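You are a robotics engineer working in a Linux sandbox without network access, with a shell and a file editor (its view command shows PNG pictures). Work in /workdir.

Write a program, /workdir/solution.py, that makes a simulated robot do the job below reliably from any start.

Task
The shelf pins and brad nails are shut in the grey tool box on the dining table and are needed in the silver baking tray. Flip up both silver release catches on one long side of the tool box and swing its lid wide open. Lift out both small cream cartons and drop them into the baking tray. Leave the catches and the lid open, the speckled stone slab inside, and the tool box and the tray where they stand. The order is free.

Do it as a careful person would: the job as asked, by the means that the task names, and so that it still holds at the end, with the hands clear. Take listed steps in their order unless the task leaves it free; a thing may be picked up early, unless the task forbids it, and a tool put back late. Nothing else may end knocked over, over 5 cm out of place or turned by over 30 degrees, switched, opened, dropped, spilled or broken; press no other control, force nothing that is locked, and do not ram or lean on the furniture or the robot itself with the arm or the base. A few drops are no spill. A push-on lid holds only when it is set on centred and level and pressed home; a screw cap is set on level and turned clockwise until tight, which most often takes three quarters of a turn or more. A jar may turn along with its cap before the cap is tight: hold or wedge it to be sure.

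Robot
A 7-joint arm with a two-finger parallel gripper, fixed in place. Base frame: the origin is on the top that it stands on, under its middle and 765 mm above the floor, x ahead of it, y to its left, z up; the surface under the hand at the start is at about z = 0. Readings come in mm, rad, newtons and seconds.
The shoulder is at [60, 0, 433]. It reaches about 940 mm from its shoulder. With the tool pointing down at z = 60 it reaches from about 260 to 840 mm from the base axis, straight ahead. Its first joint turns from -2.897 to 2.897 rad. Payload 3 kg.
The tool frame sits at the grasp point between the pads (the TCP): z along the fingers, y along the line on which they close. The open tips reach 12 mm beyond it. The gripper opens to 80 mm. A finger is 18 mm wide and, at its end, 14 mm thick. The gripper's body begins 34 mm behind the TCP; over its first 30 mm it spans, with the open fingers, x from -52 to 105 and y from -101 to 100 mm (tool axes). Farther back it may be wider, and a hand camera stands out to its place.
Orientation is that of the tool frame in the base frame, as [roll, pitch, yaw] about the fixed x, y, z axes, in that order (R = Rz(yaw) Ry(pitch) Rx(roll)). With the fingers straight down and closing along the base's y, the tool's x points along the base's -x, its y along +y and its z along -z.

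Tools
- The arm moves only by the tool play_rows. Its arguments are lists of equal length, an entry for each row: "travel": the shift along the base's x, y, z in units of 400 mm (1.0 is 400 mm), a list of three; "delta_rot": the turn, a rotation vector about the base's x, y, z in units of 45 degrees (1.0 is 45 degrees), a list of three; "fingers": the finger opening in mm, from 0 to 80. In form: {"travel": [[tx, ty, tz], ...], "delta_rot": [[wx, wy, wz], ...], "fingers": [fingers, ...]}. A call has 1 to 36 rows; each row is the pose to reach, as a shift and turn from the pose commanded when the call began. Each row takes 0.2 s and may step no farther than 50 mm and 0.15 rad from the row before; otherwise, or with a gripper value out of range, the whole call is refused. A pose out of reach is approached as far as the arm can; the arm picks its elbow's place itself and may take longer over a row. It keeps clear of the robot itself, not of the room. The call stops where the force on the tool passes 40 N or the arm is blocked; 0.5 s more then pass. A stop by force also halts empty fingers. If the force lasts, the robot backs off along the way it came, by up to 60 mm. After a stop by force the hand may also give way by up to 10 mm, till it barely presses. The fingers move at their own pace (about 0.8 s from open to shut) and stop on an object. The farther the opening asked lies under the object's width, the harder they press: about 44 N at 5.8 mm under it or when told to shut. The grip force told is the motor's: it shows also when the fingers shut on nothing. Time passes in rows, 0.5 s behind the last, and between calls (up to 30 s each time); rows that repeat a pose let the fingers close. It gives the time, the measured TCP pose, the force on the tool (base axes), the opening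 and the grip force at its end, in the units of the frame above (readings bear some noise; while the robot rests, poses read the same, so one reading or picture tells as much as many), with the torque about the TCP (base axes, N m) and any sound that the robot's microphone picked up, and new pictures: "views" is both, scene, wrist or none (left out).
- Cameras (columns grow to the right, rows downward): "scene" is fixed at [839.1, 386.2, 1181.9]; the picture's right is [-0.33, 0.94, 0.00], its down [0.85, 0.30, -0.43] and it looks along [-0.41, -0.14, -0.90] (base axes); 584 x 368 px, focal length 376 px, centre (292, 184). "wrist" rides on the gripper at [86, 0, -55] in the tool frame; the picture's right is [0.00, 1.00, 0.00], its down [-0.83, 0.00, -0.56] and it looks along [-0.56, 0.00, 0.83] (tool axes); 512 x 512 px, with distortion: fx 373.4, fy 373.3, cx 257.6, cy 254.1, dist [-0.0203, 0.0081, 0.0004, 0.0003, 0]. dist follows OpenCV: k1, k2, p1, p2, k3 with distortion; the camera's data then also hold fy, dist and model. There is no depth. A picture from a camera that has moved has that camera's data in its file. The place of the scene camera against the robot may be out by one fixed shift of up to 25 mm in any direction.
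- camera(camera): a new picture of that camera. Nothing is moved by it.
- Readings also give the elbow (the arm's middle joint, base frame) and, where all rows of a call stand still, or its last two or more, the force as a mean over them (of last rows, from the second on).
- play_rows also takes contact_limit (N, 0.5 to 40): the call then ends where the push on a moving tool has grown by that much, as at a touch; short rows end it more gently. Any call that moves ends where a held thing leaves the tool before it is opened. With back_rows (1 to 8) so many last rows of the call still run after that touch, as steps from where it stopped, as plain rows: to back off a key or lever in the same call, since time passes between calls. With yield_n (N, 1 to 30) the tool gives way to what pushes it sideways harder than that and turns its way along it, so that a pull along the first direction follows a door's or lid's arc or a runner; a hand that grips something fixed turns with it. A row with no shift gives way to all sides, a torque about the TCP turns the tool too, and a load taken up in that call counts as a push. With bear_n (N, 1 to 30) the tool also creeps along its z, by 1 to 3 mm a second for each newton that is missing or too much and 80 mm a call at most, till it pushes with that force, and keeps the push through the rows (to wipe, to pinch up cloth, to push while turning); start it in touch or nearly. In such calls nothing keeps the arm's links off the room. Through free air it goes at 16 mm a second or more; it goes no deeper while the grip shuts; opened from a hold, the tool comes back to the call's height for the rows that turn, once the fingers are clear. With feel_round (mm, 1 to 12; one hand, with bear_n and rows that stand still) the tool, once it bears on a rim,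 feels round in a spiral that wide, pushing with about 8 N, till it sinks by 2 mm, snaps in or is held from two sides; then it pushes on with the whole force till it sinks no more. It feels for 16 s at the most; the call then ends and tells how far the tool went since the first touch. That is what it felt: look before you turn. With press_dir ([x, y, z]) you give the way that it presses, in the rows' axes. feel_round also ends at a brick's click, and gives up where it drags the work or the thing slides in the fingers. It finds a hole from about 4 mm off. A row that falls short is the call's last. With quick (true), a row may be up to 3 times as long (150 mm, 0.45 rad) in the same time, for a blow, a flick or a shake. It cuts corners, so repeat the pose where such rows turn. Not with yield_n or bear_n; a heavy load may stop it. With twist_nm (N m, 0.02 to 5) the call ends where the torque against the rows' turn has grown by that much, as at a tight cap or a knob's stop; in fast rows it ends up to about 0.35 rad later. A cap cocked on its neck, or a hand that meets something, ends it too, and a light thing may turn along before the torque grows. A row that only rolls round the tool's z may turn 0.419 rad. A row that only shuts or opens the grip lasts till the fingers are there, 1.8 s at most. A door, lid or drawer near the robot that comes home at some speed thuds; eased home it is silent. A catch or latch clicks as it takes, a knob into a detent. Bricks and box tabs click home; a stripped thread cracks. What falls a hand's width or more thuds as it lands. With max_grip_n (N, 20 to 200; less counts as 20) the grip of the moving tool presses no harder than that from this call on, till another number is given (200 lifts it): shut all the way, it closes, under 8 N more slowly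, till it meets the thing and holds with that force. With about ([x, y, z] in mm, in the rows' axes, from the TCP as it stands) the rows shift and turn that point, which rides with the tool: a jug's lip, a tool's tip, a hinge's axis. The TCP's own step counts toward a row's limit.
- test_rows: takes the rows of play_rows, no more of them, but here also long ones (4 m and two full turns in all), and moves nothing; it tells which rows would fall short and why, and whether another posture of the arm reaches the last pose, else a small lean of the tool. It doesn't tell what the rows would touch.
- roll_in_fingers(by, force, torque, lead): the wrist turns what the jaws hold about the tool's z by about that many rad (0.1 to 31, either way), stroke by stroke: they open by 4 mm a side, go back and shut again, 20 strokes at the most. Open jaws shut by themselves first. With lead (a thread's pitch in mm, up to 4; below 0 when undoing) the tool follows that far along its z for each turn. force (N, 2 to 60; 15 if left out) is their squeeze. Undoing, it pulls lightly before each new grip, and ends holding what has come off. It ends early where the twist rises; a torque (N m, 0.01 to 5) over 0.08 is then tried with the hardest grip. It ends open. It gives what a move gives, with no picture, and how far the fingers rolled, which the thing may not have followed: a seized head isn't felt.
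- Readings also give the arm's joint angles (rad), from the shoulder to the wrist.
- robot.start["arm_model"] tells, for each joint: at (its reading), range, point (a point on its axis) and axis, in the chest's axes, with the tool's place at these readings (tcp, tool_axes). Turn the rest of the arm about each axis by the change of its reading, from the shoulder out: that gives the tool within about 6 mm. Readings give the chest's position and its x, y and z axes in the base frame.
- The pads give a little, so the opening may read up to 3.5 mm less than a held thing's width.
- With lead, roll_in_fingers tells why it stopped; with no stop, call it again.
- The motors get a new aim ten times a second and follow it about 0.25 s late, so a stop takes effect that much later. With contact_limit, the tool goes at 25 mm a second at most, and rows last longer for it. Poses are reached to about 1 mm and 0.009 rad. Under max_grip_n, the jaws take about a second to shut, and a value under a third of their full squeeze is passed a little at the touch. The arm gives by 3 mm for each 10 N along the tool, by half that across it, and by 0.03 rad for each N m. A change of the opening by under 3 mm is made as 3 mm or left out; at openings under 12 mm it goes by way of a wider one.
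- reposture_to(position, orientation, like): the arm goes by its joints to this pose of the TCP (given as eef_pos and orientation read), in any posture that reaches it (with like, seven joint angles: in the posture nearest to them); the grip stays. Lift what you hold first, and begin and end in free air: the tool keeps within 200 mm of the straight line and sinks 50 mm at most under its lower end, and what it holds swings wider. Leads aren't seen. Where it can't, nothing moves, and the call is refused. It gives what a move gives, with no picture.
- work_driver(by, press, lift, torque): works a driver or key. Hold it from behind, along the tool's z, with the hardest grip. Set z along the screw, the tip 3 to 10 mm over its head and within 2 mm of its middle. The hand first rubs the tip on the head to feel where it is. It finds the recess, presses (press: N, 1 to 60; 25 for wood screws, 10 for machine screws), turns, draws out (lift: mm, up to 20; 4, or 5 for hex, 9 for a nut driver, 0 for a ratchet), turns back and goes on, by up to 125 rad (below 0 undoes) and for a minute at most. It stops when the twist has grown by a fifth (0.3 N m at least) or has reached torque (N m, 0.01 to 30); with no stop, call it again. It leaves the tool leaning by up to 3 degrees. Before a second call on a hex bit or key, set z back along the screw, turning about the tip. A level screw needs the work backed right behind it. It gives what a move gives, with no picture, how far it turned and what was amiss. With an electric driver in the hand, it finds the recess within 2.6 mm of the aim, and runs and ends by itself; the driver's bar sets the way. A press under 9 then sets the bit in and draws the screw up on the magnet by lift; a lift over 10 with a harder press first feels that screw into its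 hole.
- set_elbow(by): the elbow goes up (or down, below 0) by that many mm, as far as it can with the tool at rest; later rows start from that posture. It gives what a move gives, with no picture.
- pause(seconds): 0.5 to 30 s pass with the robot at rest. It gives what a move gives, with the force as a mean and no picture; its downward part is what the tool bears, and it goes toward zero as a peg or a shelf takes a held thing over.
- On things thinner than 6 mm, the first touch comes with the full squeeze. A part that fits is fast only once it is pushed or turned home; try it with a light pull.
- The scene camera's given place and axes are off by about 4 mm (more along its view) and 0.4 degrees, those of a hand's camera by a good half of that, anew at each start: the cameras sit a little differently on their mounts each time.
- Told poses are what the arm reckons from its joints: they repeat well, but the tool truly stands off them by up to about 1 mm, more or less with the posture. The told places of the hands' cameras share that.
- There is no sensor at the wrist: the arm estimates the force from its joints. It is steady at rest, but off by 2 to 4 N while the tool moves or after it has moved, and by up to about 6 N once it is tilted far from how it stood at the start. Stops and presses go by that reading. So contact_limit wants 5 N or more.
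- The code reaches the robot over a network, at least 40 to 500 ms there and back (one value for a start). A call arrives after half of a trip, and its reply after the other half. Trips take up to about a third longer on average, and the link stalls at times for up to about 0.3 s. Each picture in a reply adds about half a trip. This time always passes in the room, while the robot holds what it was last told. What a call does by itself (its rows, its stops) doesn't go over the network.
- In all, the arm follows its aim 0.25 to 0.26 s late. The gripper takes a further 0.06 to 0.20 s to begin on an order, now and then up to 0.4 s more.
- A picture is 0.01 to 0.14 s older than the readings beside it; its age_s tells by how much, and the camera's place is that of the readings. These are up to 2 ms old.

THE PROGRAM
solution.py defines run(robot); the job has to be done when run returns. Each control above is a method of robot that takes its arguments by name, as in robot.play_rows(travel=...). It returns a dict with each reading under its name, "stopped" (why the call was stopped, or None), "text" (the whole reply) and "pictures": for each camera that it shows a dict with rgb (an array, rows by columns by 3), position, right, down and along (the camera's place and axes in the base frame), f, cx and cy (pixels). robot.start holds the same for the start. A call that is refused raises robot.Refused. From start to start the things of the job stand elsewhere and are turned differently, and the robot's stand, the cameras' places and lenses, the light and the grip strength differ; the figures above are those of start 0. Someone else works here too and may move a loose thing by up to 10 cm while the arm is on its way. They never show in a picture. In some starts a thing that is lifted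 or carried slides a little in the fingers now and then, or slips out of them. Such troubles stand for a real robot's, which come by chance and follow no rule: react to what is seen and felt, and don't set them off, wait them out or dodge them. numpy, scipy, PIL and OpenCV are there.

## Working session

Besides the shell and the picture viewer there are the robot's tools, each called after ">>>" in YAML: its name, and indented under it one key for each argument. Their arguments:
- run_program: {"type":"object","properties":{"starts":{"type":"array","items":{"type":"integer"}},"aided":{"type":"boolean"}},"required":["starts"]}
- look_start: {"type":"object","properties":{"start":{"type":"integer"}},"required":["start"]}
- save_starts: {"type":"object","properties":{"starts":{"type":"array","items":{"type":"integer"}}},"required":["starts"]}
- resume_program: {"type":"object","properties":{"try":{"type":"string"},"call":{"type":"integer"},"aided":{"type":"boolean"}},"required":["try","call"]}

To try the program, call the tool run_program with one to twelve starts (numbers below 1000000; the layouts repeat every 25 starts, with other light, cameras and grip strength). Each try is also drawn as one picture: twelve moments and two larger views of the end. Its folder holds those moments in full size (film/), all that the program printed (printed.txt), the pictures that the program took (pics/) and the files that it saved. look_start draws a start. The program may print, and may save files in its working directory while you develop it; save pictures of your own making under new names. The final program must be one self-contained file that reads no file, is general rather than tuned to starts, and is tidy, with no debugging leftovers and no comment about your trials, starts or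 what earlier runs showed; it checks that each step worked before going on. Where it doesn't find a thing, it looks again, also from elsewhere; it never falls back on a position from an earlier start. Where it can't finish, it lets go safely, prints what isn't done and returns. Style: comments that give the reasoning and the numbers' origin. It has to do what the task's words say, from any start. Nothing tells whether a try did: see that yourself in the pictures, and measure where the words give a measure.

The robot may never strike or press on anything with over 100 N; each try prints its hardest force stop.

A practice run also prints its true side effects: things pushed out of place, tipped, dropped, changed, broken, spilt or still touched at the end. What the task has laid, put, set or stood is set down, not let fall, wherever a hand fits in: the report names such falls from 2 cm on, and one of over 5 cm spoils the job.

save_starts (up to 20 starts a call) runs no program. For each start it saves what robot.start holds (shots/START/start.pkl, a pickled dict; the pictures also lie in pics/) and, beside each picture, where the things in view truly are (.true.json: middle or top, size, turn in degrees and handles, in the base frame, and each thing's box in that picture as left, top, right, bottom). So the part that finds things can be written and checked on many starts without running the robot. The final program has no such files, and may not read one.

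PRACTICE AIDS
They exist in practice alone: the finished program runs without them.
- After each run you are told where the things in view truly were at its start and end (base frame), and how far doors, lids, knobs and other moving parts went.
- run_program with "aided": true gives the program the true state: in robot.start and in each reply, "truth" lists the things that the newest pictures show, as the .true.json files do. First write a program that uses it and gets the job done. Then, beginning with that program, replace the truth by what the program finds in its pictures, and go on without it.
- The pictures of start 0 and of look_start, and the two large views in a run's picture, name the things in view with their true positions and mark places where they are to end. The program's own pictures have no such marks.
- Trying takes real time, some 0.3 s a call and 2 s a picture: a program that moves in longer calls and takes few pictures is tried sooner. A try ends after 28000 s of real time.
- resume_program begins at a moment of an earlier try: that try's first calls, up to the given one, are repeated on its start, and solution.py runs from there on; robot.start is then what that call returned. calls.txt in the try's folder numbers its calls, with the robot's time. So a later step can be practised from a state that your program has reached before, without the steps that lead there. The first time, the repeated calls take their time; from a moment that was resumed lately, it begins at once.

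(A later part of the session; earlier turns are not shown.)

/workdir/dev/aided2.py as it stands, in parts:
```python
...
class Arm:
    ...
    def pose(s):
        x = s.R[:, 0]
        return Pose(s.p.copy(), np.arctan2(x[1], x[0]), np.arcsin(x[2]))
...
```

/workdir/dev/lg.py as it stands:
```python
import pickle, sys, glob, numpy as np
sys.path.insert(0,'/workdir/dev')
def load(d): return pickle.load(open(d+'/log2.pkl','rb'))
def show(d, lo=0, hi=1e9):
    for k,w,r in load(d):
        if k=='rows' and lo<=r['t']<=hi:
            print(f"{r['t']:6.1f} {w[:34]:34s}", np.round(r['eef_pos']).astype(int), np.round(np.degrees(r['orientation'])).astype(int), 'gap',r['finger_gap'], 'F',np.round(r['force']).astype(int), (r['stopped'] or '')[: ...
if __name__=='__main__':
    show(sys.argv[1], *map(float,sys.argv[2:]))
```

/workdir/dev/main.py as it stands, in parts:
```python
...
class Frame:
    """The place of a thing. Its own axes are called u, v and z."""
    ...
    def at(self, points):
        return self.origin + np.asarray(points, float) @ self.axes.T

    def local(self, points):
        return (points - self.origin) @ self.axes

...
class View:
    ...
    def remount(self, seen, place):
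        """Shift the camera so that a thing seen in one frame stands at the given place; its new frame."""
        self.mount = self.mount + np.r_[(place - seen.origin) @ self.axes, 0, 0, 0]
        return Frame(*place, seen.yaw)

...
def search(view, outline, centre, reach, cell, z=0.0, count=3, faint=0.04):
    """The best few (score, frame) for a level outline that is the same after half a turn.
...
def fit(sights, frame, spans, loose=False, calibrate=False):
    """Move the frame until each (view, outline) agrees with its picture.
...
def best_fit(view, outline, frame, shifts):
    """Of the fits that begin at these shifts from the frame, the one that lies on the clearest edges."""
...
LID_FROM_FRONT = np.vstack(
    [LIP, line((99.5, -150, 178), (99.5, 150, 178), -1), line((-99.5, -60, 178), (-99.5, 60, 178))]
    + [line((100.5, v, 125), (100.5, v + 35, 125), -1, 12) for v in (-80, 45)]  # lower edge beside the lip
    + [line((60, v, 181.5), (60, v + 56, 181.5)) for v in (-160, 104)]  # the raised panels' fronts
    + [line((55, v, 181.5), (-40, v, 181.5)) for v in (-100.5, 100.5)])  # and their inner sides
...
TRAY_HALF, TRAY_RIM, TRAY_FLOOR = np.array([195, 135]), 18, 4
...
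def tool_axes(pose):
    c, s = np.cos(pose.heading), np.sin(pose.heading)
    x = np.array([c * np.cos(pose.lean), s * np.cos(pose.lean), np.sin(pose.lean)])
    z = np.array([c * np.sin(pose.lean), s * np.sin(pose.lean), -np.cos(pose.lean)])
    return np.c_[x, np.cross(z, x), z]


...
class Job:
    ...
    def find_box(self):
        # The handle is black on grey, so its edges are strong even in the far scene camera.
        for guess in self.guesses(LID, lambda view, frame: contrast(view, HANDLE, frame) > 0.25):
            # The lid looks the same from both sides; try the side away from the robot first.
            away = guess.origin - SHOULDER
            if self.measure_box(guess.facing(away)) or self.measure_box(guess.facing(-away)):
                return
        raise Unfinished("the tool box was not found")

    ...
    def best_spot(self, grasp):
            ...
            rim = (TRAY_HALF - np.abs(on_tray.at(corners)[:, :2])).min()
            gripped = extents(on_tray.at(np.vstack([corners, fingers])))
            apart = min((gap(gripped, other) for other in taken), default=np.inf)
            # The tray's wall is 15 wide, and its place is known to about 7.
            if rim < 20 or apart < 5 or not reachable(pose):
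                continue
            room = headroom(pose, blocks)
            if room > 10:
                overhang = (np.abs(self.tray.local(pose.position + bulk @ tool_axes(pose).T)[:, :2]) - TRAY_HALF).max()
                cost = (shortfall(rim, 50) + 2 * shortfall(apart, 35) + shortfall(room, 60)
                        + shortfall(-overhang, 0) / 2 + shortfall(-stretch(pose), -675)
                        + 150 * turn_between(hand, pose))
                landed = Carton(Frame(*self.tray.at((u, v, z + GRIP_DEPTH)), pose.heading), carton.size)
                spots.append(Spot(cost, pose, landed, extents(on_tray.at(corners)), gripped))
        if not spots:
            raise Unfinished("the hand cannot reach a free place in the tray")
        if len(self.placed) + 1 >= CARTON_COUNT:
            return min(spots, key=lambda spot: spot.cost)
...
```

>>> run_program:
  starts: [324,325,326,327,328,329,330,331,332,333,334,335]
  aided: true

```text
start 324: the program ran to its end; ended at 188 s after 92 calls; force stops 0; side effects: none; picture: runs/024_start324/film.png
truly, at the start (base frame, mm): tool box left catch middle [653.0, 76.0, 115.0], turned to 0.0 degrees (shut 0.0, open 100.0); tool box right catch middle [653.0, 300.0, 115.0], turned to 0.0 degrees (shut 0.0, open 100.0); tool box lid middle [542.0, 188.0, 170.0], turned to -0.0 degrees (shut 0.0, open 105.0); baking tray middle [363.0, 694.0, 9.0], turned -16.0 degrees
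truly, at the end (base frame, mm): tool box left catch middle [666.0, 76.0, 78.0], turned to 100.0 degrees (shut 0.0, open 100.0); tool box right catch middle [665.0, 300.0, 78.0], turned to 100.0 degrees (shut 0.0, open 100.0); tool box lid middle [367.0, 188.0, 213.0], turned to 105.0 degrees (shut 0.0, open 105.0); shelf pin box middle [258.0, 690.0, 34.0], turned -15.0 degrees; baking tray middle [363.0, 694.0, 9.0], turned -16.0 degrees; brad nail box middle [394.0, 652.0, 34.0], turned 150.0 degrees; tool box middle [540.0, 188.0, 62.0], turned 90.0 degrees
truly, parts that move: tool box left catch turns from 0 (shut) to 100 (open) degrees: 0 at the start, 0 to 100 on the way, 100 at the end; tool box right catch turns from 0 (shut) to 100 (open) degrees: 0 at the start, 0 to 100 on the way, 100 at the end; tool box lid turns from 0 (shut) to 105 (open) degrees: -0 at the start, -0 to 105 on the way, 105 at the end
  * pick_up 94 False
  * drag 112 
Done: the catches and the lid are open, and both cartons are in the tray.

start 325: the program ran to its end; ended at 165 s after 77 calls; force stops 0; side effects: none; picture: runs/024_start325/film.png
truly, at the start (base frame, mm): tool box left catch middle [703.0, -47.0, 115.0], turned to 0.0 degrees (shut 0.0, open 100.0); tool box right catch middle [703.0, 177.0, 115.0], turned to 0.0 degrees (shut 0.0, open 100.0); tool box lid middle [592.0, 65.0, 170.0], turned to -0.0 degrees (shut 0.0, open 105.0); baking tray middle [526.0, 611.0, 9.0], turned -4.0 degrees
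truly, at the end (base frame, mm): tool box left catch middle [715.0, -47.0, 78.0], turned to 100.0 degrees (shut 0.0, open 100.0); tool box right catch middle [715.0, 177.0, 78.0], turned to 100.0 degrees (shut 0.0, open 100.0); tool box lid middle [417.0, 65.0, 213.0], turned to 105.0 degrees (shut 0.0, open 105.0); shelf pin box middle [443.0, 584.0, 34.0], turned -4.0 degrees; baking tray middle [526.0, 611.0, 9.0], turned -4.0 degrees; brad nail box middle [583.0, 575.0, 34.0], turned 176.0 degrees; tool box middle [590.0, 65.0, 62.0], turned 90.0 degrees
truly, parts that move: tool box left catch turns from 0 (shut) to 100 (open) degrees: 0 at the start, 0 to 100 on the way, 100 at the end; tool box right catch turns from 0 (shut) to 100 (open) degrees: 0 at the start, 0 to 100 on the way, 100 at the end; tool box lid turns from 0 (shut) to 105 (open) degrees: -0 at the start, -0 to 105 on the way, 105 at the end
Done: the catches and the lid are open, and both cartons are in the tray.

start 326: the program ran to its end; ended at 187 s after 75 calls; force stops 0; side effects: none; picture: runs/024_start326/film.png
truly, at the start (base frame, mm): tool box left catch middle [603.0, 86.0, 115.0], turned to 0.0 degrees (shut 0.0, open 100.0); tool box right catch middle [603.0, 310.0, 115.0], turned to 0.0 degrees (shut 0.0, open 100.0); tool box lid middle [492.0, 198.0, 170.0], turned to -0.0 degrees (shut 0.0, open 105.0); baking tray middle [316.0, 657.0, 9.0], turned 164.0 degrees; tool box middle [490.0, 198.0, 62.0], turned 90.0 degrees
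truly, at the end (base frame, mm): tool box left catch middle [616.0, 87.0, 78.0], turned to 100.0 degrees (shut 0.0, open 100.0); tool box right catch middle [615.0, 311.0, 78.0], turned to 100.0 degrees (shut 0.0, open 100.0); tool box lid middle [317.0, 198.0, 213.0], turned to 105.0 degrees (shut 0.0, open 105.0); shelf pin box middle [213.0, 652.0, 34.0], turned 45.0 degrees; baking tray middle [316.0, 657.0, 9.0], turned 164.0 degrees; brad nail box middle [348.0, 615.0, 34.0], turned 134.0 degrees; tool box middle [490.0, 199.0, 62.0], turned 90.0 degrees
truly, parts that move: tool box left catch turns from 0 (shut) to 100 (open) degrees: 0 at the start, 0 to 100 on the way, 100 at the end; tool box right catch turns from 0 (shut) to 100 (open) degrees: 0 at the start, 0 to 100 on the way, 100 at the end; tool box lid turns from 0 (shut) to 105 (open) degrees: -0 at the start, -0 to 105 on the way, 105 at the end
Done: the catches and the lid are open, and both cartons are in the tray.

start 327: the program ran to its end; ended at 173 s after 80 calls; force stops 0; side effects: none; picture: runs/024_start327/film.png
truly, at the start (base frame, mm): tool box left catch middle [603.0, 86.0, 115.0], turned to 0.0 degrees (shut 0.0, open 100.0); tool box right catch middle [603.0, 310.0, 115.0], turned to 0.0 degrees (shut 0.0, open 100.0); tool box lid middle [492.0, 198.0, 170.0], turned to -0.0 degrees (shut 0.0, open 105.0); baking tray middle [410.0, 737.0, 9.0], turned -2.0 degrees
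truly, at the end (base frame, mm): tool box left catch middle [616.0, 85.0, 78.0], turned to 100.0 degrees (shut 0.0, open 100.0); tool box right catch middle [616.0, 309.0, 78.0], turned to 100.0 degrees (shut 0.0, open 100.0); tool box lid middle [317.0, 197.0, 213.0], turned to 105.0 degrees (shut 0.0, open 105.0); shelf pin box middle [316.0, 767.0, 34.0], turned -122.0 degrees; baking tray middle [410.0, 737.0, 9.0], turned -2.0 degrees; brad nail box middle [396.0, 687.0, 34.0], turned 164.0 degrees; tool box middle [490.0, 197.0, 62.0], turned 90.0 degrees
truly, parts that move: tool box left catch turns from 0 (shut) to 100 (open) degrees: 0 at the start, 0 to 100 on the way, 100 at the end; tool box right catch turns from 0 (shut) to 100 (open) degrees: 0 at the start, 0 to 100 on the way, 100 at the end; tool box lid turns from 0 (shut) to 105 (open) degrees: -0 at the start, -0 to 105 on the way, 105 at the end
Done: the catches and the lid are open, and both cartons are in the tray.

start 328: the program ran to its end; ended at 166 s after 75 calls; force stops 0; side effects: none; picture: runs/024_start328/film.png
truly, at the start (base frame, mm): tool box left catch middle [662.0, 38.0, 115.0], turned to 0.0 degrees (shut 0.0, open 100.0); tool box right catch middle [662.0, 262.0, 115.0], turned to 0.0 degrees (shut 0.0, open 100.0); tool box lid middle [551.0, 150.0, 170.0], turned to -0.0 degrees (shut 0.0, open 105.0); baking tray middle [365.0, 619.0, 9.0], turned 36.0 degrees
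truly, at the end (base frame, mm): tool box left catch middle [675.0, 40.0, 78.0], turned to 100.0 degrees (shut 0.0, open 100.0); tool box right catch middle [675.0, 264.0, 78.0], turned to 100.0 degrees (shut 0.0, open 100.0); tool box lid middle [376.0, 151.0, 213.0], turned to 105.0 degrees (shut 0.0, open 105.0); shelf pin box middle [282.0, 595.0, 34.0], turned 6.0 degrees; baking tray middle [365.0, 619.0, 9.0], turned 36.0 degrees; brad nail box middle [423.0, 640.0, 34.0], turned 156.0 degrees; tool box middle [550.0, 151.0, 62.0], turned 90.0 degrees
truly, parts that move: tool box left catch turns from 0 (shut) to 100 (open) degrees: 0 at the start, 0 to 100 on the way, 100 at the end; tool box right catch turns from 0 (shut) to 100 (open) degrees: 0 at the start, 0 to 100 on the way, 100 at the end; tool box lid turns from 0 (shut) to 105 (open) degrees: -0 at the start, -0 to 105 on the way, 105 at the end
Done: the catches and the lid are open, and both cartons are in the tray.

start 329: the program ran to its end; ended at 162 s after 76 calls; force stops 0; side effects: none; picture: runs/024_start329/film.png
truly, at the start (base frame, mm): tool box left catch middle [653.0, -11.0, 115.0], turned to 0.0 degrees (shut 0.0, open 100.0); tool box right catch middle [653.0, 213.0, 115.0], turned to 0.0 degrees (shut 0.0, open 100.0); tool box lid middle [542.0, 101.0, 170.0], turned to -0.0 degrees (shut 0.0, open 105.0); baking tray middle [357.0, 641.0, 9.0], turned -177.0 degrees
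truly, at the end (base frame, mm): tool box left catch middle [666.0, -10.0, 78.0], turned to 100.0 degrees (shut 0.0, open 100.0); tool box right catch middle [666.0, 214.0, 78.0], turned to 100.0 degrees (shut 0.0, open 100.0); tool box lid middle [367.0, 102.0, 213.0], turned to 105.0 degrees (shut 0.0, open 105.0); shelf pin box middle [258.0, 620.0, 34.0], turned 4.0 degrees; baking tray middle [357.0, 641.0, 9.0], turned -177.0 degrees; brad nail box middle [399.0, 614.0, 34.0], turned 4.0 degrees; tool box middle [541.0, 102.0, 62.0], turned 90.0 degrees
truly, parts that move: tool box left catch turns from 0 (shut) to 100 (open) degrees: 0 at the start, 0 to 100 on the way, 100 at the end; tool box right catch turns from 0 (shut) to 100 (open) degrees: 0 at the start, 0 to 100 on the way, 100 at the end; tool box lid turns from 0 (shut) to 105 (open) degrees: -0 at the start, -0 to 105 on the way, 105 at the end
Done: the catches and the lid are open, and both cartons are in the tray.

start 330: the program ran to its end; ended at 164 s after 75 calls; force stops 0; side effects: none; picture: runs/024_start330/film.png
truly, at the start (base frame, mm): tool box left catch middle [549.0, 38.0, 115.0], turned to 0.0 degrees (shut 0.0, open 100.0); tool box right catch middle [549.0, 262.0, 115.0], turned to 0.0 degrees (shut 0.0, open 100.0); tool box lid middle [438.0, 150.0, 170.0], turned to -0.0 degrees (shut 0.0, open 105.0); baking tray middle [445.0, 648.0, 9.0], turned -3.0 degrees
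truly, at the end (base frame, mm): tool box left catch middle [562.0, 38.0, 78.0], turned to 100.0 degrees (shut 0.0, open 100.0); tool box right catch middle [562.0, 262.0, 78.0], turned to 100.0 degrees (shut 0.0, open 100.0); tool box lid middle [263.0, 150.0, 213.0], turned to 105.0 degrees (shut 0.0, open 105.0); shelf pin box middle [344.0, 621.0, 34.0], turned 87.0 degrees; baking tray middle [445.0, 648.0, 9.0], turned -3.0 degrees; brad nail box middle [484.0, 614.0, 34.0], turned -33.0 degrees; tool box middle [436.0, 150.0, 62.0], turned 90.0 degrees
truly, parts that move: tool box left catch turns from 0 (shut) to 100 (open) degrees: 0 at the start, 0 to 100 on the way, 100 at the end; tool box right catch turns from 0 (shut) to 100 (open) degrees: 0 at the start, 0 to 100 on the way, 100 at the end; tool box lid turns from 0 (shut) to 105 (open) degrees: -0 at the start, -0 to 105 on the way, 105 at the end
Done: the catches and the lid are open, and both cartons are in the tray.

start 331: the program ran to its end; ended at 184 s after 74 calls; force stops 0; side effects: none; picture: runs/024_start331/film.png
truly, at the start (base frame, mm): tool box left catch middle [524.0, 38.0, 115.0], turned to 0.0 degrees (shut 0.0, open 100.0); tool box right catch middle [524.0, 262.0, 115.0], turned to 0.0 degrees (shut 0.0, open 100.0); tool box lid middle [413.0, 150.0, 170.0], turned to -0.0 degrees (shut 0.0, open 105.0); baking tray middle [333.0, 510.0, 9.0], turned 178.0 degrees
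truly, at the end (base frame, mm): tool box left catch middle [537.0, 38.0, 78.0], turned to 100.0 degrees (shut 0.0, open 100.0); tool box right catch middle [537.0, 262.0, 78.0], turned to 100.0 degrees (shut 0.0, open 100.0); tool box lid middle [238.0, 150.0, 213.0], turned to 105.0 degrees (shut 0.0, open 105.0); shelf pin box middle [234.0, 509.0, 34.0], turned 89.0 degrees; baking tray middle [333.0, 510.0, 9.0], turned 178.0 degrees; brad nail box middle [394.0, 533.0, 34.0], turned -2.0 degrees; tool box middle [411.0, 150.0, 62.0], turned 90.0 degrees
truly, parts that move: tool box left catch turns from 0 (shut) to 100 (open) degrees: 0 at the start, 0 to 100 on the way, 100 at the end; tool box right catch turns from 0 (shut) to 100 (open) degrees: 0 at the start, 0 to 100 on the way, 100 at the end; tool box lid turns from 0 (shut) to 105 (open) degrees: -0 at the start, -0 to 105 on the way, 105 at the end
Done: the catches and the lid are open, and both cartons are in the tray.

start 332: the program ran to its end; ended at 183 s after 89 calls; force stops 0; side effects: none; picture: runs/024_start332/film.png
truly, at the start (base frame, mm): tool box left catch middle [523.0, 38.0, 115.0], turned to 0.0 degrees (shut 0.0, open 100.0); tool box right catch middle [523.0, 262.0, 115.0], turned to 0.0 degrees (shut 0.0, open 100.0); tool box lid middle [412.0, 150.0, 170.0], turned to -0.0 degrees (shut 0.0, open 105.0); baking tray middle [393.0, 594.0, 9.0], turned 22.0 degrees
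truly, at the end (base frame, mm): tool box left catch middle [536.0, 37.0, 78.0], turned to 100.0 degrees (shut 0.0, open 100.0); tool box right catch middle [535.0, 261.0, 78.0], turned to 100.0 degrees (shut 0.0, open 100.0); tool box lid middle [237.0, 148.0, 213.0], turned to 105.0 degrees (shut 0.0, open 105.0); shelf pin box middle [446.0, 615.0, 34.0], turned -23.0 degrees; baking tray middle [393.0, 594.0, 9.0], turned 22.0 degrees; brad nail box middle [306.0, 538.0, 34.0], turned 97.0 degrees; tool box middle [410.0, 149.0, 62.0], turned 90.0 degrees
truly, parts that move: tool box left catch turns from 0 (shut) to 100 (open) degrees: 0 at the start, 0 to 100 on the way, 100 at the end; tool box right catch turns from 0 (shut) to 100 (open) degrees: 0 at the start, 0 to 100 on the way, 100 at the end; tool box lid turns from 0 (shut) to 105 (open) degrees: -0 at the start, -0 to 105 on the way, 105 at the end
  * pick_up 95 False
  * drag 112 
Done: the catches and the lid are open, and both cartons are in the tray.

start 333: the program ran to its end; ended at 187 s after 75 calls; force stops 0; side effects: none; picture: runs/024_start333/film.png
truly, at the start (base frame, mm): tool box left catch middle [603.0, -24.0, 115.0], turned to 0.0 degrees (shut 0.0, open 100.0); tool box right catch middle [603.0, 200.0, 115.0], turned to 0.0 degrees (shut 0.0, open 100.0); tool box lid middle [492.0, 88.0, 170.0], turned to -0.0 degrees (shut 0.0, open 105.0); baking tray middle [296.0, 539.0, 9.0], turned 1.0 degrees
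truly, at the end (base frame, mm): tool box left catch middle [616.0, -24.0, 78.0], turned to 100.0 degrees (shut 0.0, open 100.0); tool box right catch middle [616.0, 200.0, 78.0], turned to 100.0 degrees (shut 0.0, open 100.0); tool box lid middle [317.0, 88.0, 213.0], turned to 105.0 degrees (shut 0.0, open 105.0); shelf pin box middle [217.0, 550.0, 34.0], turned 1.0 degrees; baking tray middle [296.0, 539.0, 9.0], turned 1.0 degrees; brad nail box middle [357.0, 566.0, 34.0], turned 1.0 degrees; tool box middle [490.0, 88.0, 62.0], turned 90.0 degrees
truly, parts that move: tool box left catch turns from 0 (shut) to 100 (open) degrees: 0 at the start, 0 to 100 on the way, 100 at the end; tool box right catch turns from 0 (shut) to 100 (open) degrees: 0 at the start, 0 to 100 on the way, 100 at the end; tool box lid turns from 0 (shut) to 105 (open) degrees: -0 at the start, -0 to 105 on the way, 105 at the end
Done: the catches and the lid are open, and both cartons are in the tray.

start 334: the program ran to its end; ended at 156 s after 76 calls; force stops 0; side effects: none; picture: runs/024_start334/film.png
truly, at the start (base frame, mm): tool box left catch middle [510.0, 38.0, 115.0], turned to 0.0 degrees (shut 0.0, open 100.0); tool box right catch middle [510.0, 262.0, 115.0], turned to 0.0 degrees (shut 0.0, open 100.0); tool box lid middle [399.0, 150.0, 170.0], turned to -0.0 degrees (shut 0.0, open 105.0); baking tray middle [170.0, 635.0, 9.0], turned -87.0 degrees
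truly, at the end (base frame, mm): tool box left catch middle [523.0, 37.0, 78.0], turned to 100.0 degrees (shut 0.0, open 100.0); tool box right catch middle [523.0, 261.0, 78.0], turned to 100.0 degrees (shut 0.0, open 100.0); tool box lid middle [224.0, 149.0, 213.0], turned to 105.0 degrees (shut 0.0, open 105.0); shelf pin box middle [151.0, 711.0, 34.0], turned -12.0 degrees; baking tray middle [170.0, 635.0, 9.0], turned -87.0 degrees; brad nail box middle [144.0, 589.0, 34.0], turned 18.0 degrees; tool box middle [398.0, 149.0, 62.0], turned 90.0 degrees
truly, parts that move: tool box left catch turns from 0 (shut) to 100 (open) degrees: 0 at the start, 0 to 100 on the way, 100 at the end; tool box right catch turns from 0 (shut) to 100 (open) degrees: 0 at the start, 0 to 100 on the way, 100 at the end; tool box lid turns from 0 (shut) to 105 (open) degrees: -0 at the start, -0 to 105 on the way, 105 at the end
Done: the catches and the lid are open, and both cartons are in the tray.

start 335: the program ran to its end; ended at 155 s after 75 calls; force stops 0; side effects: none; picture: runs/024_start335/film.png
truly, at the start (base frame, mm): tool box left catch middle [608.0, 38.0, 115.0], turned to 0.0 degrees (shut 0.0, open 100.0); tool box right catch middle [608.0, 262.0, 115.0], turned to 0.0 degrees (shut 0.0, open 100.0); tool box lid middle [497.0, 150.0, 170.0], turned to -0.0 degrees (shut 0.0, open 105.0); baking tray middle [395.0, 607.0, 9.0], turned -83.0 degrees
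truly, at the end (base frame, mm): tool box left catch middle [621.0, 38.0, 78.0], turned to 100.0 degrees (shut 0.0, open 100.0); tool box right catch middle [621.0, 262.0, 78.0], turned to 100.0 degrees (shut 0.0, open 100.0); tool box lid middle [322.0, 150.0, 213.0], turned to 105.0 degrees (shut 0.0, open 105.0); shelf pin box middle [405.0, 667.0, 34.0], turned 173.0 degrees; baking tray middle [395.0, 607.0, 9.0], turned -83.0 degrees; brad nail box middle [374.0, 543.0, 34.0], turned 98.0 degrees; tool box middle [495.0, 150.0, 62.0], turned 90.0 degrees
truly, parts that move: tool box left catch turns from 0 (shut) to 100 (open) degrees: 0 at the start, 0 to 100 on the way, 100 at the end; tool box right catch turns from 0 (shut) to 100 (open) degrees: 0 at the start, 0 to 100 on the way, 100 at the end; tool box lid turns from 0 (shut) to 105 (open) degrees: -0 at the start, -0 to 105 on the way, 105 at the end
Done: the catches and the lid are open, and both cartons are in the tray.
```

```bash
cd /workdir/dev && python - <<'EOF'
import lg, glob, numpy as np, collections, re
mx=collections.defaultdict(lambda:(0,'')); sounds=collections.Counter(); stops=collections.Counter()
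for d in sorted(glob.glob('/workdir/runs/02[2-4]*')):
    for k,w,r in lg.load(d):
        if k!='rows': continue
        w=w.split('<')[0]+('<'+w.split('<')[1] if w.startswith(('travel','swing')) else ''); f=np.linalg.norm(r['force'])
        if f>mx[w][0]: mx[w]=(round(f,1),d[-3:])
        for l in r['text'].split('\n'):
            if re.search('sound|thud|click|heard',l): sounds[(w,l[:70])]+=1
        if r['stopped']: stops[(w,re.sub(r'\d+','N',r['stopped'][:55]))]+=1
print(dict(mx)); print(sounds); print(stops)
EOF
```

```text
{'travel<measure_box': (np.float64(5.1), '309'), 'look_at_front': (np.float64(4.0), '310'), 'swing_open<open_catches': (np.float64(9.9), '309'), 'swing_open<open_lid': (np.float64(9.8), '329'), 'open_lid': (np.float64(3.9), '309'), 'travel<check_lid': (np.float64(4.5), '310'), 'travel<look_down_at': (np.float64(4.6), '323'), 'travel<carton_sightings': (np.float64(4.1), '321'), 'travel<pick_up': (np.float64(4.9), '323'), 'pick_up': (np.float64(5.8), '329'), 'travel<carry': (np.float64(4.6), '326'), 'elbow': (np.float64(4.4), '302'), 'carry': (np.float64(5.2), '309'), 'travel<drag': (np.float64(4.7), '323'), 'drag': (np.float64(11.3), '319')}
Counter({('swing_open<open_catches', 'heard: click'): 72})
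Counter({('carry', 'stopped in row N: the force on the tool changed by as m'): 72, ('drag', 'stopped in row N: the force on the tool changed by as m'): 7, ('pick_up', 'stopped in row N: the held thing left the tool; the com'): 1})
```

View /workdir/runs/024_start324/film.png

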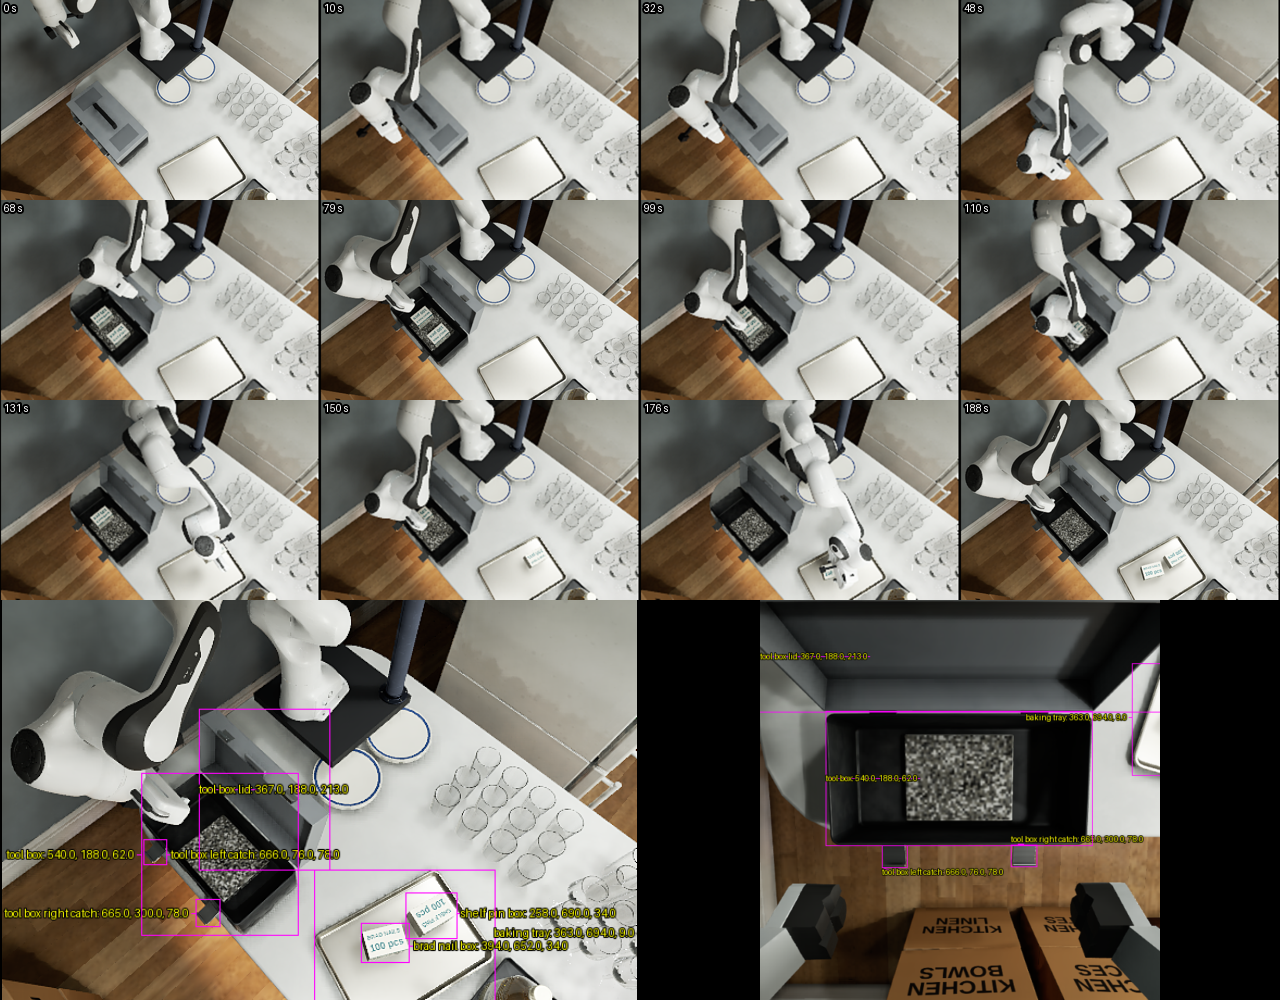

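```bash
cd /workdir && (python -m pyflakes dev/main.py 2>&1 | head); awk '{ if (length($0)>118) print FILENAME": "FNR": "length($0) }' dev/main.py; python - <<'EOF'
import ast,re,collections
src=open('/workdir/dev/main.py').read(); t=ast.parse(src)
names=[n.name for n in ast.walk(t) if isinstance(n,(ast.FunctionDef,ast.ClassDef))]
for n in t.body:
    if isinstance(n,ast.Assign): names+=[x.id for tg in n.targets for x in ast.walk(tg) if isinstance(x,ast.Name)]
print([n for n in names if len(re.findall(r'\b'+n+r'\b',src))<2])
print([l for l in src.split('\n') if re.search(r'trial|start \d|earlier run|TODO|debug|truth|open\(',l)])
EOF
sed -n '/^def best_fit/,/^# ---.*the things/p;/def measure_box/,/def look_at_front/p;/^class Job/,/def over_box/p' dev/main.py
```

```text
python3.13: No module named pyflakes
dev/main.py: 237: 119
dev/main.py: 945: 119
['run']
['    def swing_open(self, part, v, begin=0):', '                step = self.swing_open(CATCH_SWING, v, begin=step if step < SWING_STEPS else 0)', '            self.swing_open(LID_SWING, 0)']
def best_fit(view, outline, frame, shifts):
    """Of the fits that begin at these shifts from the frame, the one that lies on the clearest edges."""
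    def worth(fitted):
        match = match_edges(view, outline, fitted, 3)
        return np.minimum(match.strength, 0.15) @ np.exp(-(match.offset / 2) ** 2)

    return max((fit([(view, outline)], Frame(*frame.at(shift), frame.yaw), (12, 7, 4)) for shift in shifts), key=worth)


# ---------------------------------------------------------------- the things
class Job:
    def __init__(self, robot):
        self.arm = Arm(robot)
        self.start_views = [View(picture) for picture in robot.start["pictures"].values()]
        self.box = self.tray = None
        self.shut_catches = list(CATCH_V)
        self.lid_open = False
        self.placed = []  # the cartons that are in the tray
        self.lost = None  # where a carton was last known to be, if it has gone astray
        self.least_room = 4  # round the hand at a grip; box and cartons are each known to about 2

    def do(self):
        self.find_box()
        self.open_catches()
        self.open_lid()
        self.find_tray()
        self.move_cartons()
        self.check_lid()
        if not self.lid_open:
            raise Unfinished("the lid has not stayed open")

    def left_undone(self):
        steps = [f"open {len(self.shut_catches)} of the catches"] * bool(self.shut_catches)
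        steps += ["open the lid"] * (not self.lid_open)
        missing = CARTON_COUNT - len(self.placed)
        return steps + [f"put {missing} of the cartons into the tray"] * (missing > 0)

    def let_go(self):
        """Lower what is held until it rests on something, open the hand and lift it clear."""
        arm = self.arm
        if arm.opening == 0 and arm.reading["finger_gap"] > 10:
            arm.feel(raised(arm.pose, 40 - arm.pose.position[2]), limit=6)
        arm.release()
        self.travel(at_least(arm.pose, HIGH))

    # -------------------------------------------------------- getting about

    def outward(self, u, v, z, lean):
        """At (u, v, z) of the box with the camera on the catches' side, fingers toward the box."""
        return Pose(self.box.at((u, v, z)), self.box.yaw, -np.radians(lean))

    def over_box(self, z, v=0, lean=PICK_LEAN):
    def measure_box(self, guess):
        """Fit the shut lid from above and from the front; False unless its lip is on that side.

        The hand turns by half a turn between the two pictures, so the error of the
        camera's mount changes sign and can be fitted too. That leaves about 1 mm.
        """
        arm, self.box = self.arm, guess
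        self.travel(self.over_box(480, lean=np.radians(28)), rest=1, opening=80)
        top = arm.look()
        _, lid = search(top, LID_FROM_TOP, guess.origin, 150, 4, count=1)[0]
        # The box stands on the table. If it seems not to, the camera sits off along its view.
        lid = best_fit(top, LID_FROM_TOP, lid.facing(guess.axes[:, 0]), product((0,), (-8, 8), range(-20, 21, 4)))
        lid = top.remount(lid, lid.origin * (1, 1, 0))
        if support(top, LID, lid) < 0.7 or contrast(top, HANDLE, lid) < 0.12:
            return False
        self.box = lid
        front = self.look_at_front()
        front.mount = top.mount
        from_front = best_fit(front, LID_FROM_FRONT, lid, product(range(-20, 21, 10), range(-20, 21, 10), (0,)))
        lid = top.remount(lid, (lid.origin + from_front.origin) / 2)
        self.box = fit([(top, LID_FROM_TOP), (front, LID_FROM_FRONT)], lid, (14, 7, 4, 3), calibrate=True)
        if not self.front_fits(front):
            return False
        arm.mount = front.mount
        return True

    def look_at_front(self):
```

```bash
cd /workdir && python - <<'EOF'
s = open('dev/main.py').read()
def rep(a, b):
    global s
    assert s.count(a) == 1, a
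    s = s.replace(a, b)
rep('''    return max((fit([(view, outline)], Frame(*frame.at(shift), frame.yaw), (12, 7, 4)) for shift in shifts), key=worth)
''', '''    beginnings = [Frame(*frame.at(shift), frame.yaw) for shift in shifts]
    return max((fit([(view, outline)], beginning, (12, 7, 4)) for beginning in beginnings), key=worth)
''')
rep('''                overhang = (np.abs(self.tray.local(pose.position + bulk @ tool_axes(pose).T)[:, :2]) - TRAY_HALF).max()
''', '''                over_tray = self.tray.local(pose.position + bulk @ tool_axes(pose).T)
                overhang = (np.abs(over_tray[:, :2]) - TRAY_HALF).max()
''')
rep('''        """Shift the camera so that a thing seen in one frame stands at the given place; its new frame."""''',
    '''        """Shift the camera so that the frame it has seen comes to lie at the place; returns it there."""''')
rep('''        from_front = best_fit(front, LID_FROM_FRONT, lid, product(range(-20, 21, 10), range(-20, 21, 10), (0,)))
        lid = top.remount(lid, (lid.origin + from_front.origin) / 2)
''', '''        from_front = best_fit(front, LID_FROM_FRONT, lid, product(range(-20, 21, 10), range(-20, 21, 10), (0,)))
        lid = top.remount(lid, (lid.origin + from_front.origin) / 2)  # the two pictures err in opposite ways
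''')
open('dev/main.py', 'w').write(s)
EOF
cat dev/main.py dev/shim.py > solution.py
sed -i 's/away = guess.origin - SHOULDER$/away = SHOULDER - guess.origin/' solution.py; diff <(cat dev/main.py dev/shim.py) solution.py
```

```text
675c675
<             away = guess.origin - SHOULDER
---
>             away = SHOULDER - guess.origin
```

>>> run_program:
  starts: [350,361,357]
  aided: true

```text
start 350: the program ran to its end; ended at 196 s after 84 calls; force stops 0; side effects: none; picture: runs/025_start350/film.png
truly, at the start (base frame, mm): tool box left catch middle [703.0, -47.0, 115.0], turned to 0.0 degrees (shut 0.0, open 100.0); tool box right catch middle [703.0, 177.0, 115.0], turned to 0.0 degrees (shut 0.0, open 100.0); tool box lid middle [592.0, 65.0, 170.0], turned to -0.0 degrees (shut 0.0, open 105.0); baking tray middle [526.0, 611.0, 9.0], turned -4.0 degrees
truly, at the end (base frame, mm): tool box left catch middle [716.0, -46.0, 78.0], turned to 100.0 degrees (shut 0.0, open 100.0); tool box right catch middle [715.0, 178.0, 78.0], turned to 100.0 degrees (shut 0.0, open 100.0); tool box lid middle [417.0, 64.0, 213.0], turned to 105.0 degrees (shut 0.0, open 105.0); shelf pin box middle [445.0, 586.0, 34.0], turned -4.0 degrees; baking tray middle [526.0, 611.0, 9.0], turned -4.0 degrees; brad nail box middle [585.0, 575.0, 34.0], turned 176.0 degrees; tool box middle [590.0, 65.0, 62.0], turned 90.0 degrees
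truly, parts that move: tool box left catch turns from 0 (shut) to 100 (open) degrees: 0 at the start, 0 to 100 on the way, 100 at the end; tool box right catch turns from 0 (shut) to 100 (open) degrees: 0 at the start, 0 to 100 on the way, 100 at the end; tool box lid turns from 0 (shut) to 105 (open) degrees: -0 at the start, -0 to 105 on the way, 105 at the end
  * measure_box 16 False
Done: the catches and the lid are open, and both cartons are in the tray.

start 361: the program ran to its end; ended at 182 s after 81 calls; force stops 0; side effects: none; picture: runs/025_start361/film.png
truly, at the start (base frame, mm): tool box left catch middle [377.0, -323.0, 115.0], turned to 0.0 degrees (shut 0.0, open 100.0); tool box right catch middle [535.0, -165.0, 115.0], turned to 0.0 degrees (shut 0.0, open 100.0); tool box lid middle [378.0, -165.0, 170.0], turned to -0.0 degrees (shut 0.0, open 105.0); baking tray middle [712.0, 311.0, 9.0], turned -50.0 degrees
truly, at the end (base frame, mm): tool box left catch middle [386.0, -332.0, 78.0], turned to 100.0 degrees (shut 0.0, open 100.0); tool box right catch middle [544.0, -174.0, 78.0], turned to 100.0 degrees (shut 0.0, open 100.0); tool box lid middle [254.0, -42.0, 213.0], turned to 105.0 degrees (shut 0.0, open 105.0); shelf pin box middle [649.0, 361.0, 34.0], turned -50.0 degrees; baking tray middle [712.0, 311.0, 9.0], turned -50.0 degrees; brad nail box middle [727.0, 244.0, 34.0], turned -50.0 degrees; tool box middle [376.0, -164.0, 62.0], turned 45.0 degrees
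truly, parts that move: tool box left catch turns from 0 (shut) to 100 (open) degrees: 0 at the start, 0 to 100 on the way, 100 at the end; tool box right catch turns from 0 (shut) to 100 (open) degrees: 0 at the start, 0 to 100 on the way, 100 at the end; tool box lid turns from 0 (shut) to 105 (open) degrees: -0 at the start, -0 to 105 on the way, 105 at the end
  ! look_at_front<measure_box<find_box 14 [276.5, -62.1, 334.1] short
  * measure_box 14 False
Done: the catches and the lid are open, and both cartons are in the tray.

start 357: the program ran to its end; ended at 174 s after 80 calls; force stops 0; side effects: none; picture: runs/025_start357/film.png
truly, at the start (base frame, mm): tool box left catch middle [523.0, 38.0, 115.0], turned to 0.0 degrees (shut 0.0, open 100.0); tool box right catch middle [523.0, 262.0, 115.0], turned to 0.0 degrees (shut 0.0, open 100.0); tool box lid middle [412.0, 150.0, 170.0], turned to -0.0 degrees (shut 0.0, open 105.0); baking tray middle [393.0, 594.0, 9.0], turned 22.0 degrees
truly, at the end (base frame, mm): tool box left catch middle [536.0, 39.0, 78.0], turned to 100.0 degrees (shut 0.0, open 100.0); tool box right catch middle [536.0, 263.0, 78.0], turned to 100.0 degrees (shut 0.0, open 100.0); tool box lid middle [237.0, 151.0, 213.0], turned to 105.0 degrees (shut 0.0, open 105.0); shelf pin box middle [449.0, 616.0, 34.0], turned -23.0 degrees; baking tray middle [393.0, 594.0, 9.0], turned 22.0 degrees; brad nail box middle [305.0, 543.0, 34.0], turned 96.0 degrees; tool box middle [410.0, 151.0, 62.0], turned 90.0 degrees
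truly, parts that move: tool box left catch turns from 0 (shut) to 100 (open) degrees: 0 at the start, 0 to 100 on the way, 100 at the end; tool box right catch turns from 0 (shut) to 100 (open) degrees: 0 at the start, 0 to 100 on the way, 100 at the end; tool box lid turns from 0 (shut) to 105 (open) degrees: -0 at the start, -0 to 105 on the way, 105 at the end
  ! look_at_front<measure_box<find_box 16 [263.6, 149.7, 335.6] short
  * measure_box 16 False
Done: the catches and the lid are open, and both cartons are in the tray.
```

```bash
cd /workdir && cp dev/main.py solution.py && md5sum solution.py && grep -n "^import\|^from\|print(" solution.py && wc -l solution.py
```

```text
0b4c96ccd1e999841b0b2a86d3c29d0f  solution.py
12:from collections import namedtuple
13:from itertools import product
15:import cv2
16:import numpy as np
17:from scipy.optimize import least_squares
18:from scipy.spatial.transform import Rotation
297:def same_print(before, now):
979:        if np.linalg.norm(shift) > 8 or (printed(seen.strokes) and not same_print(seen.strokes, now.strokes)):
1021:        print(f"Stopped: {reason}. Still to do: {', '.join(job.left_undone())}.")
1024:        print("Done: the catches and the lid are open, and both cartons are in the tray.")
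1024 solution.py
```

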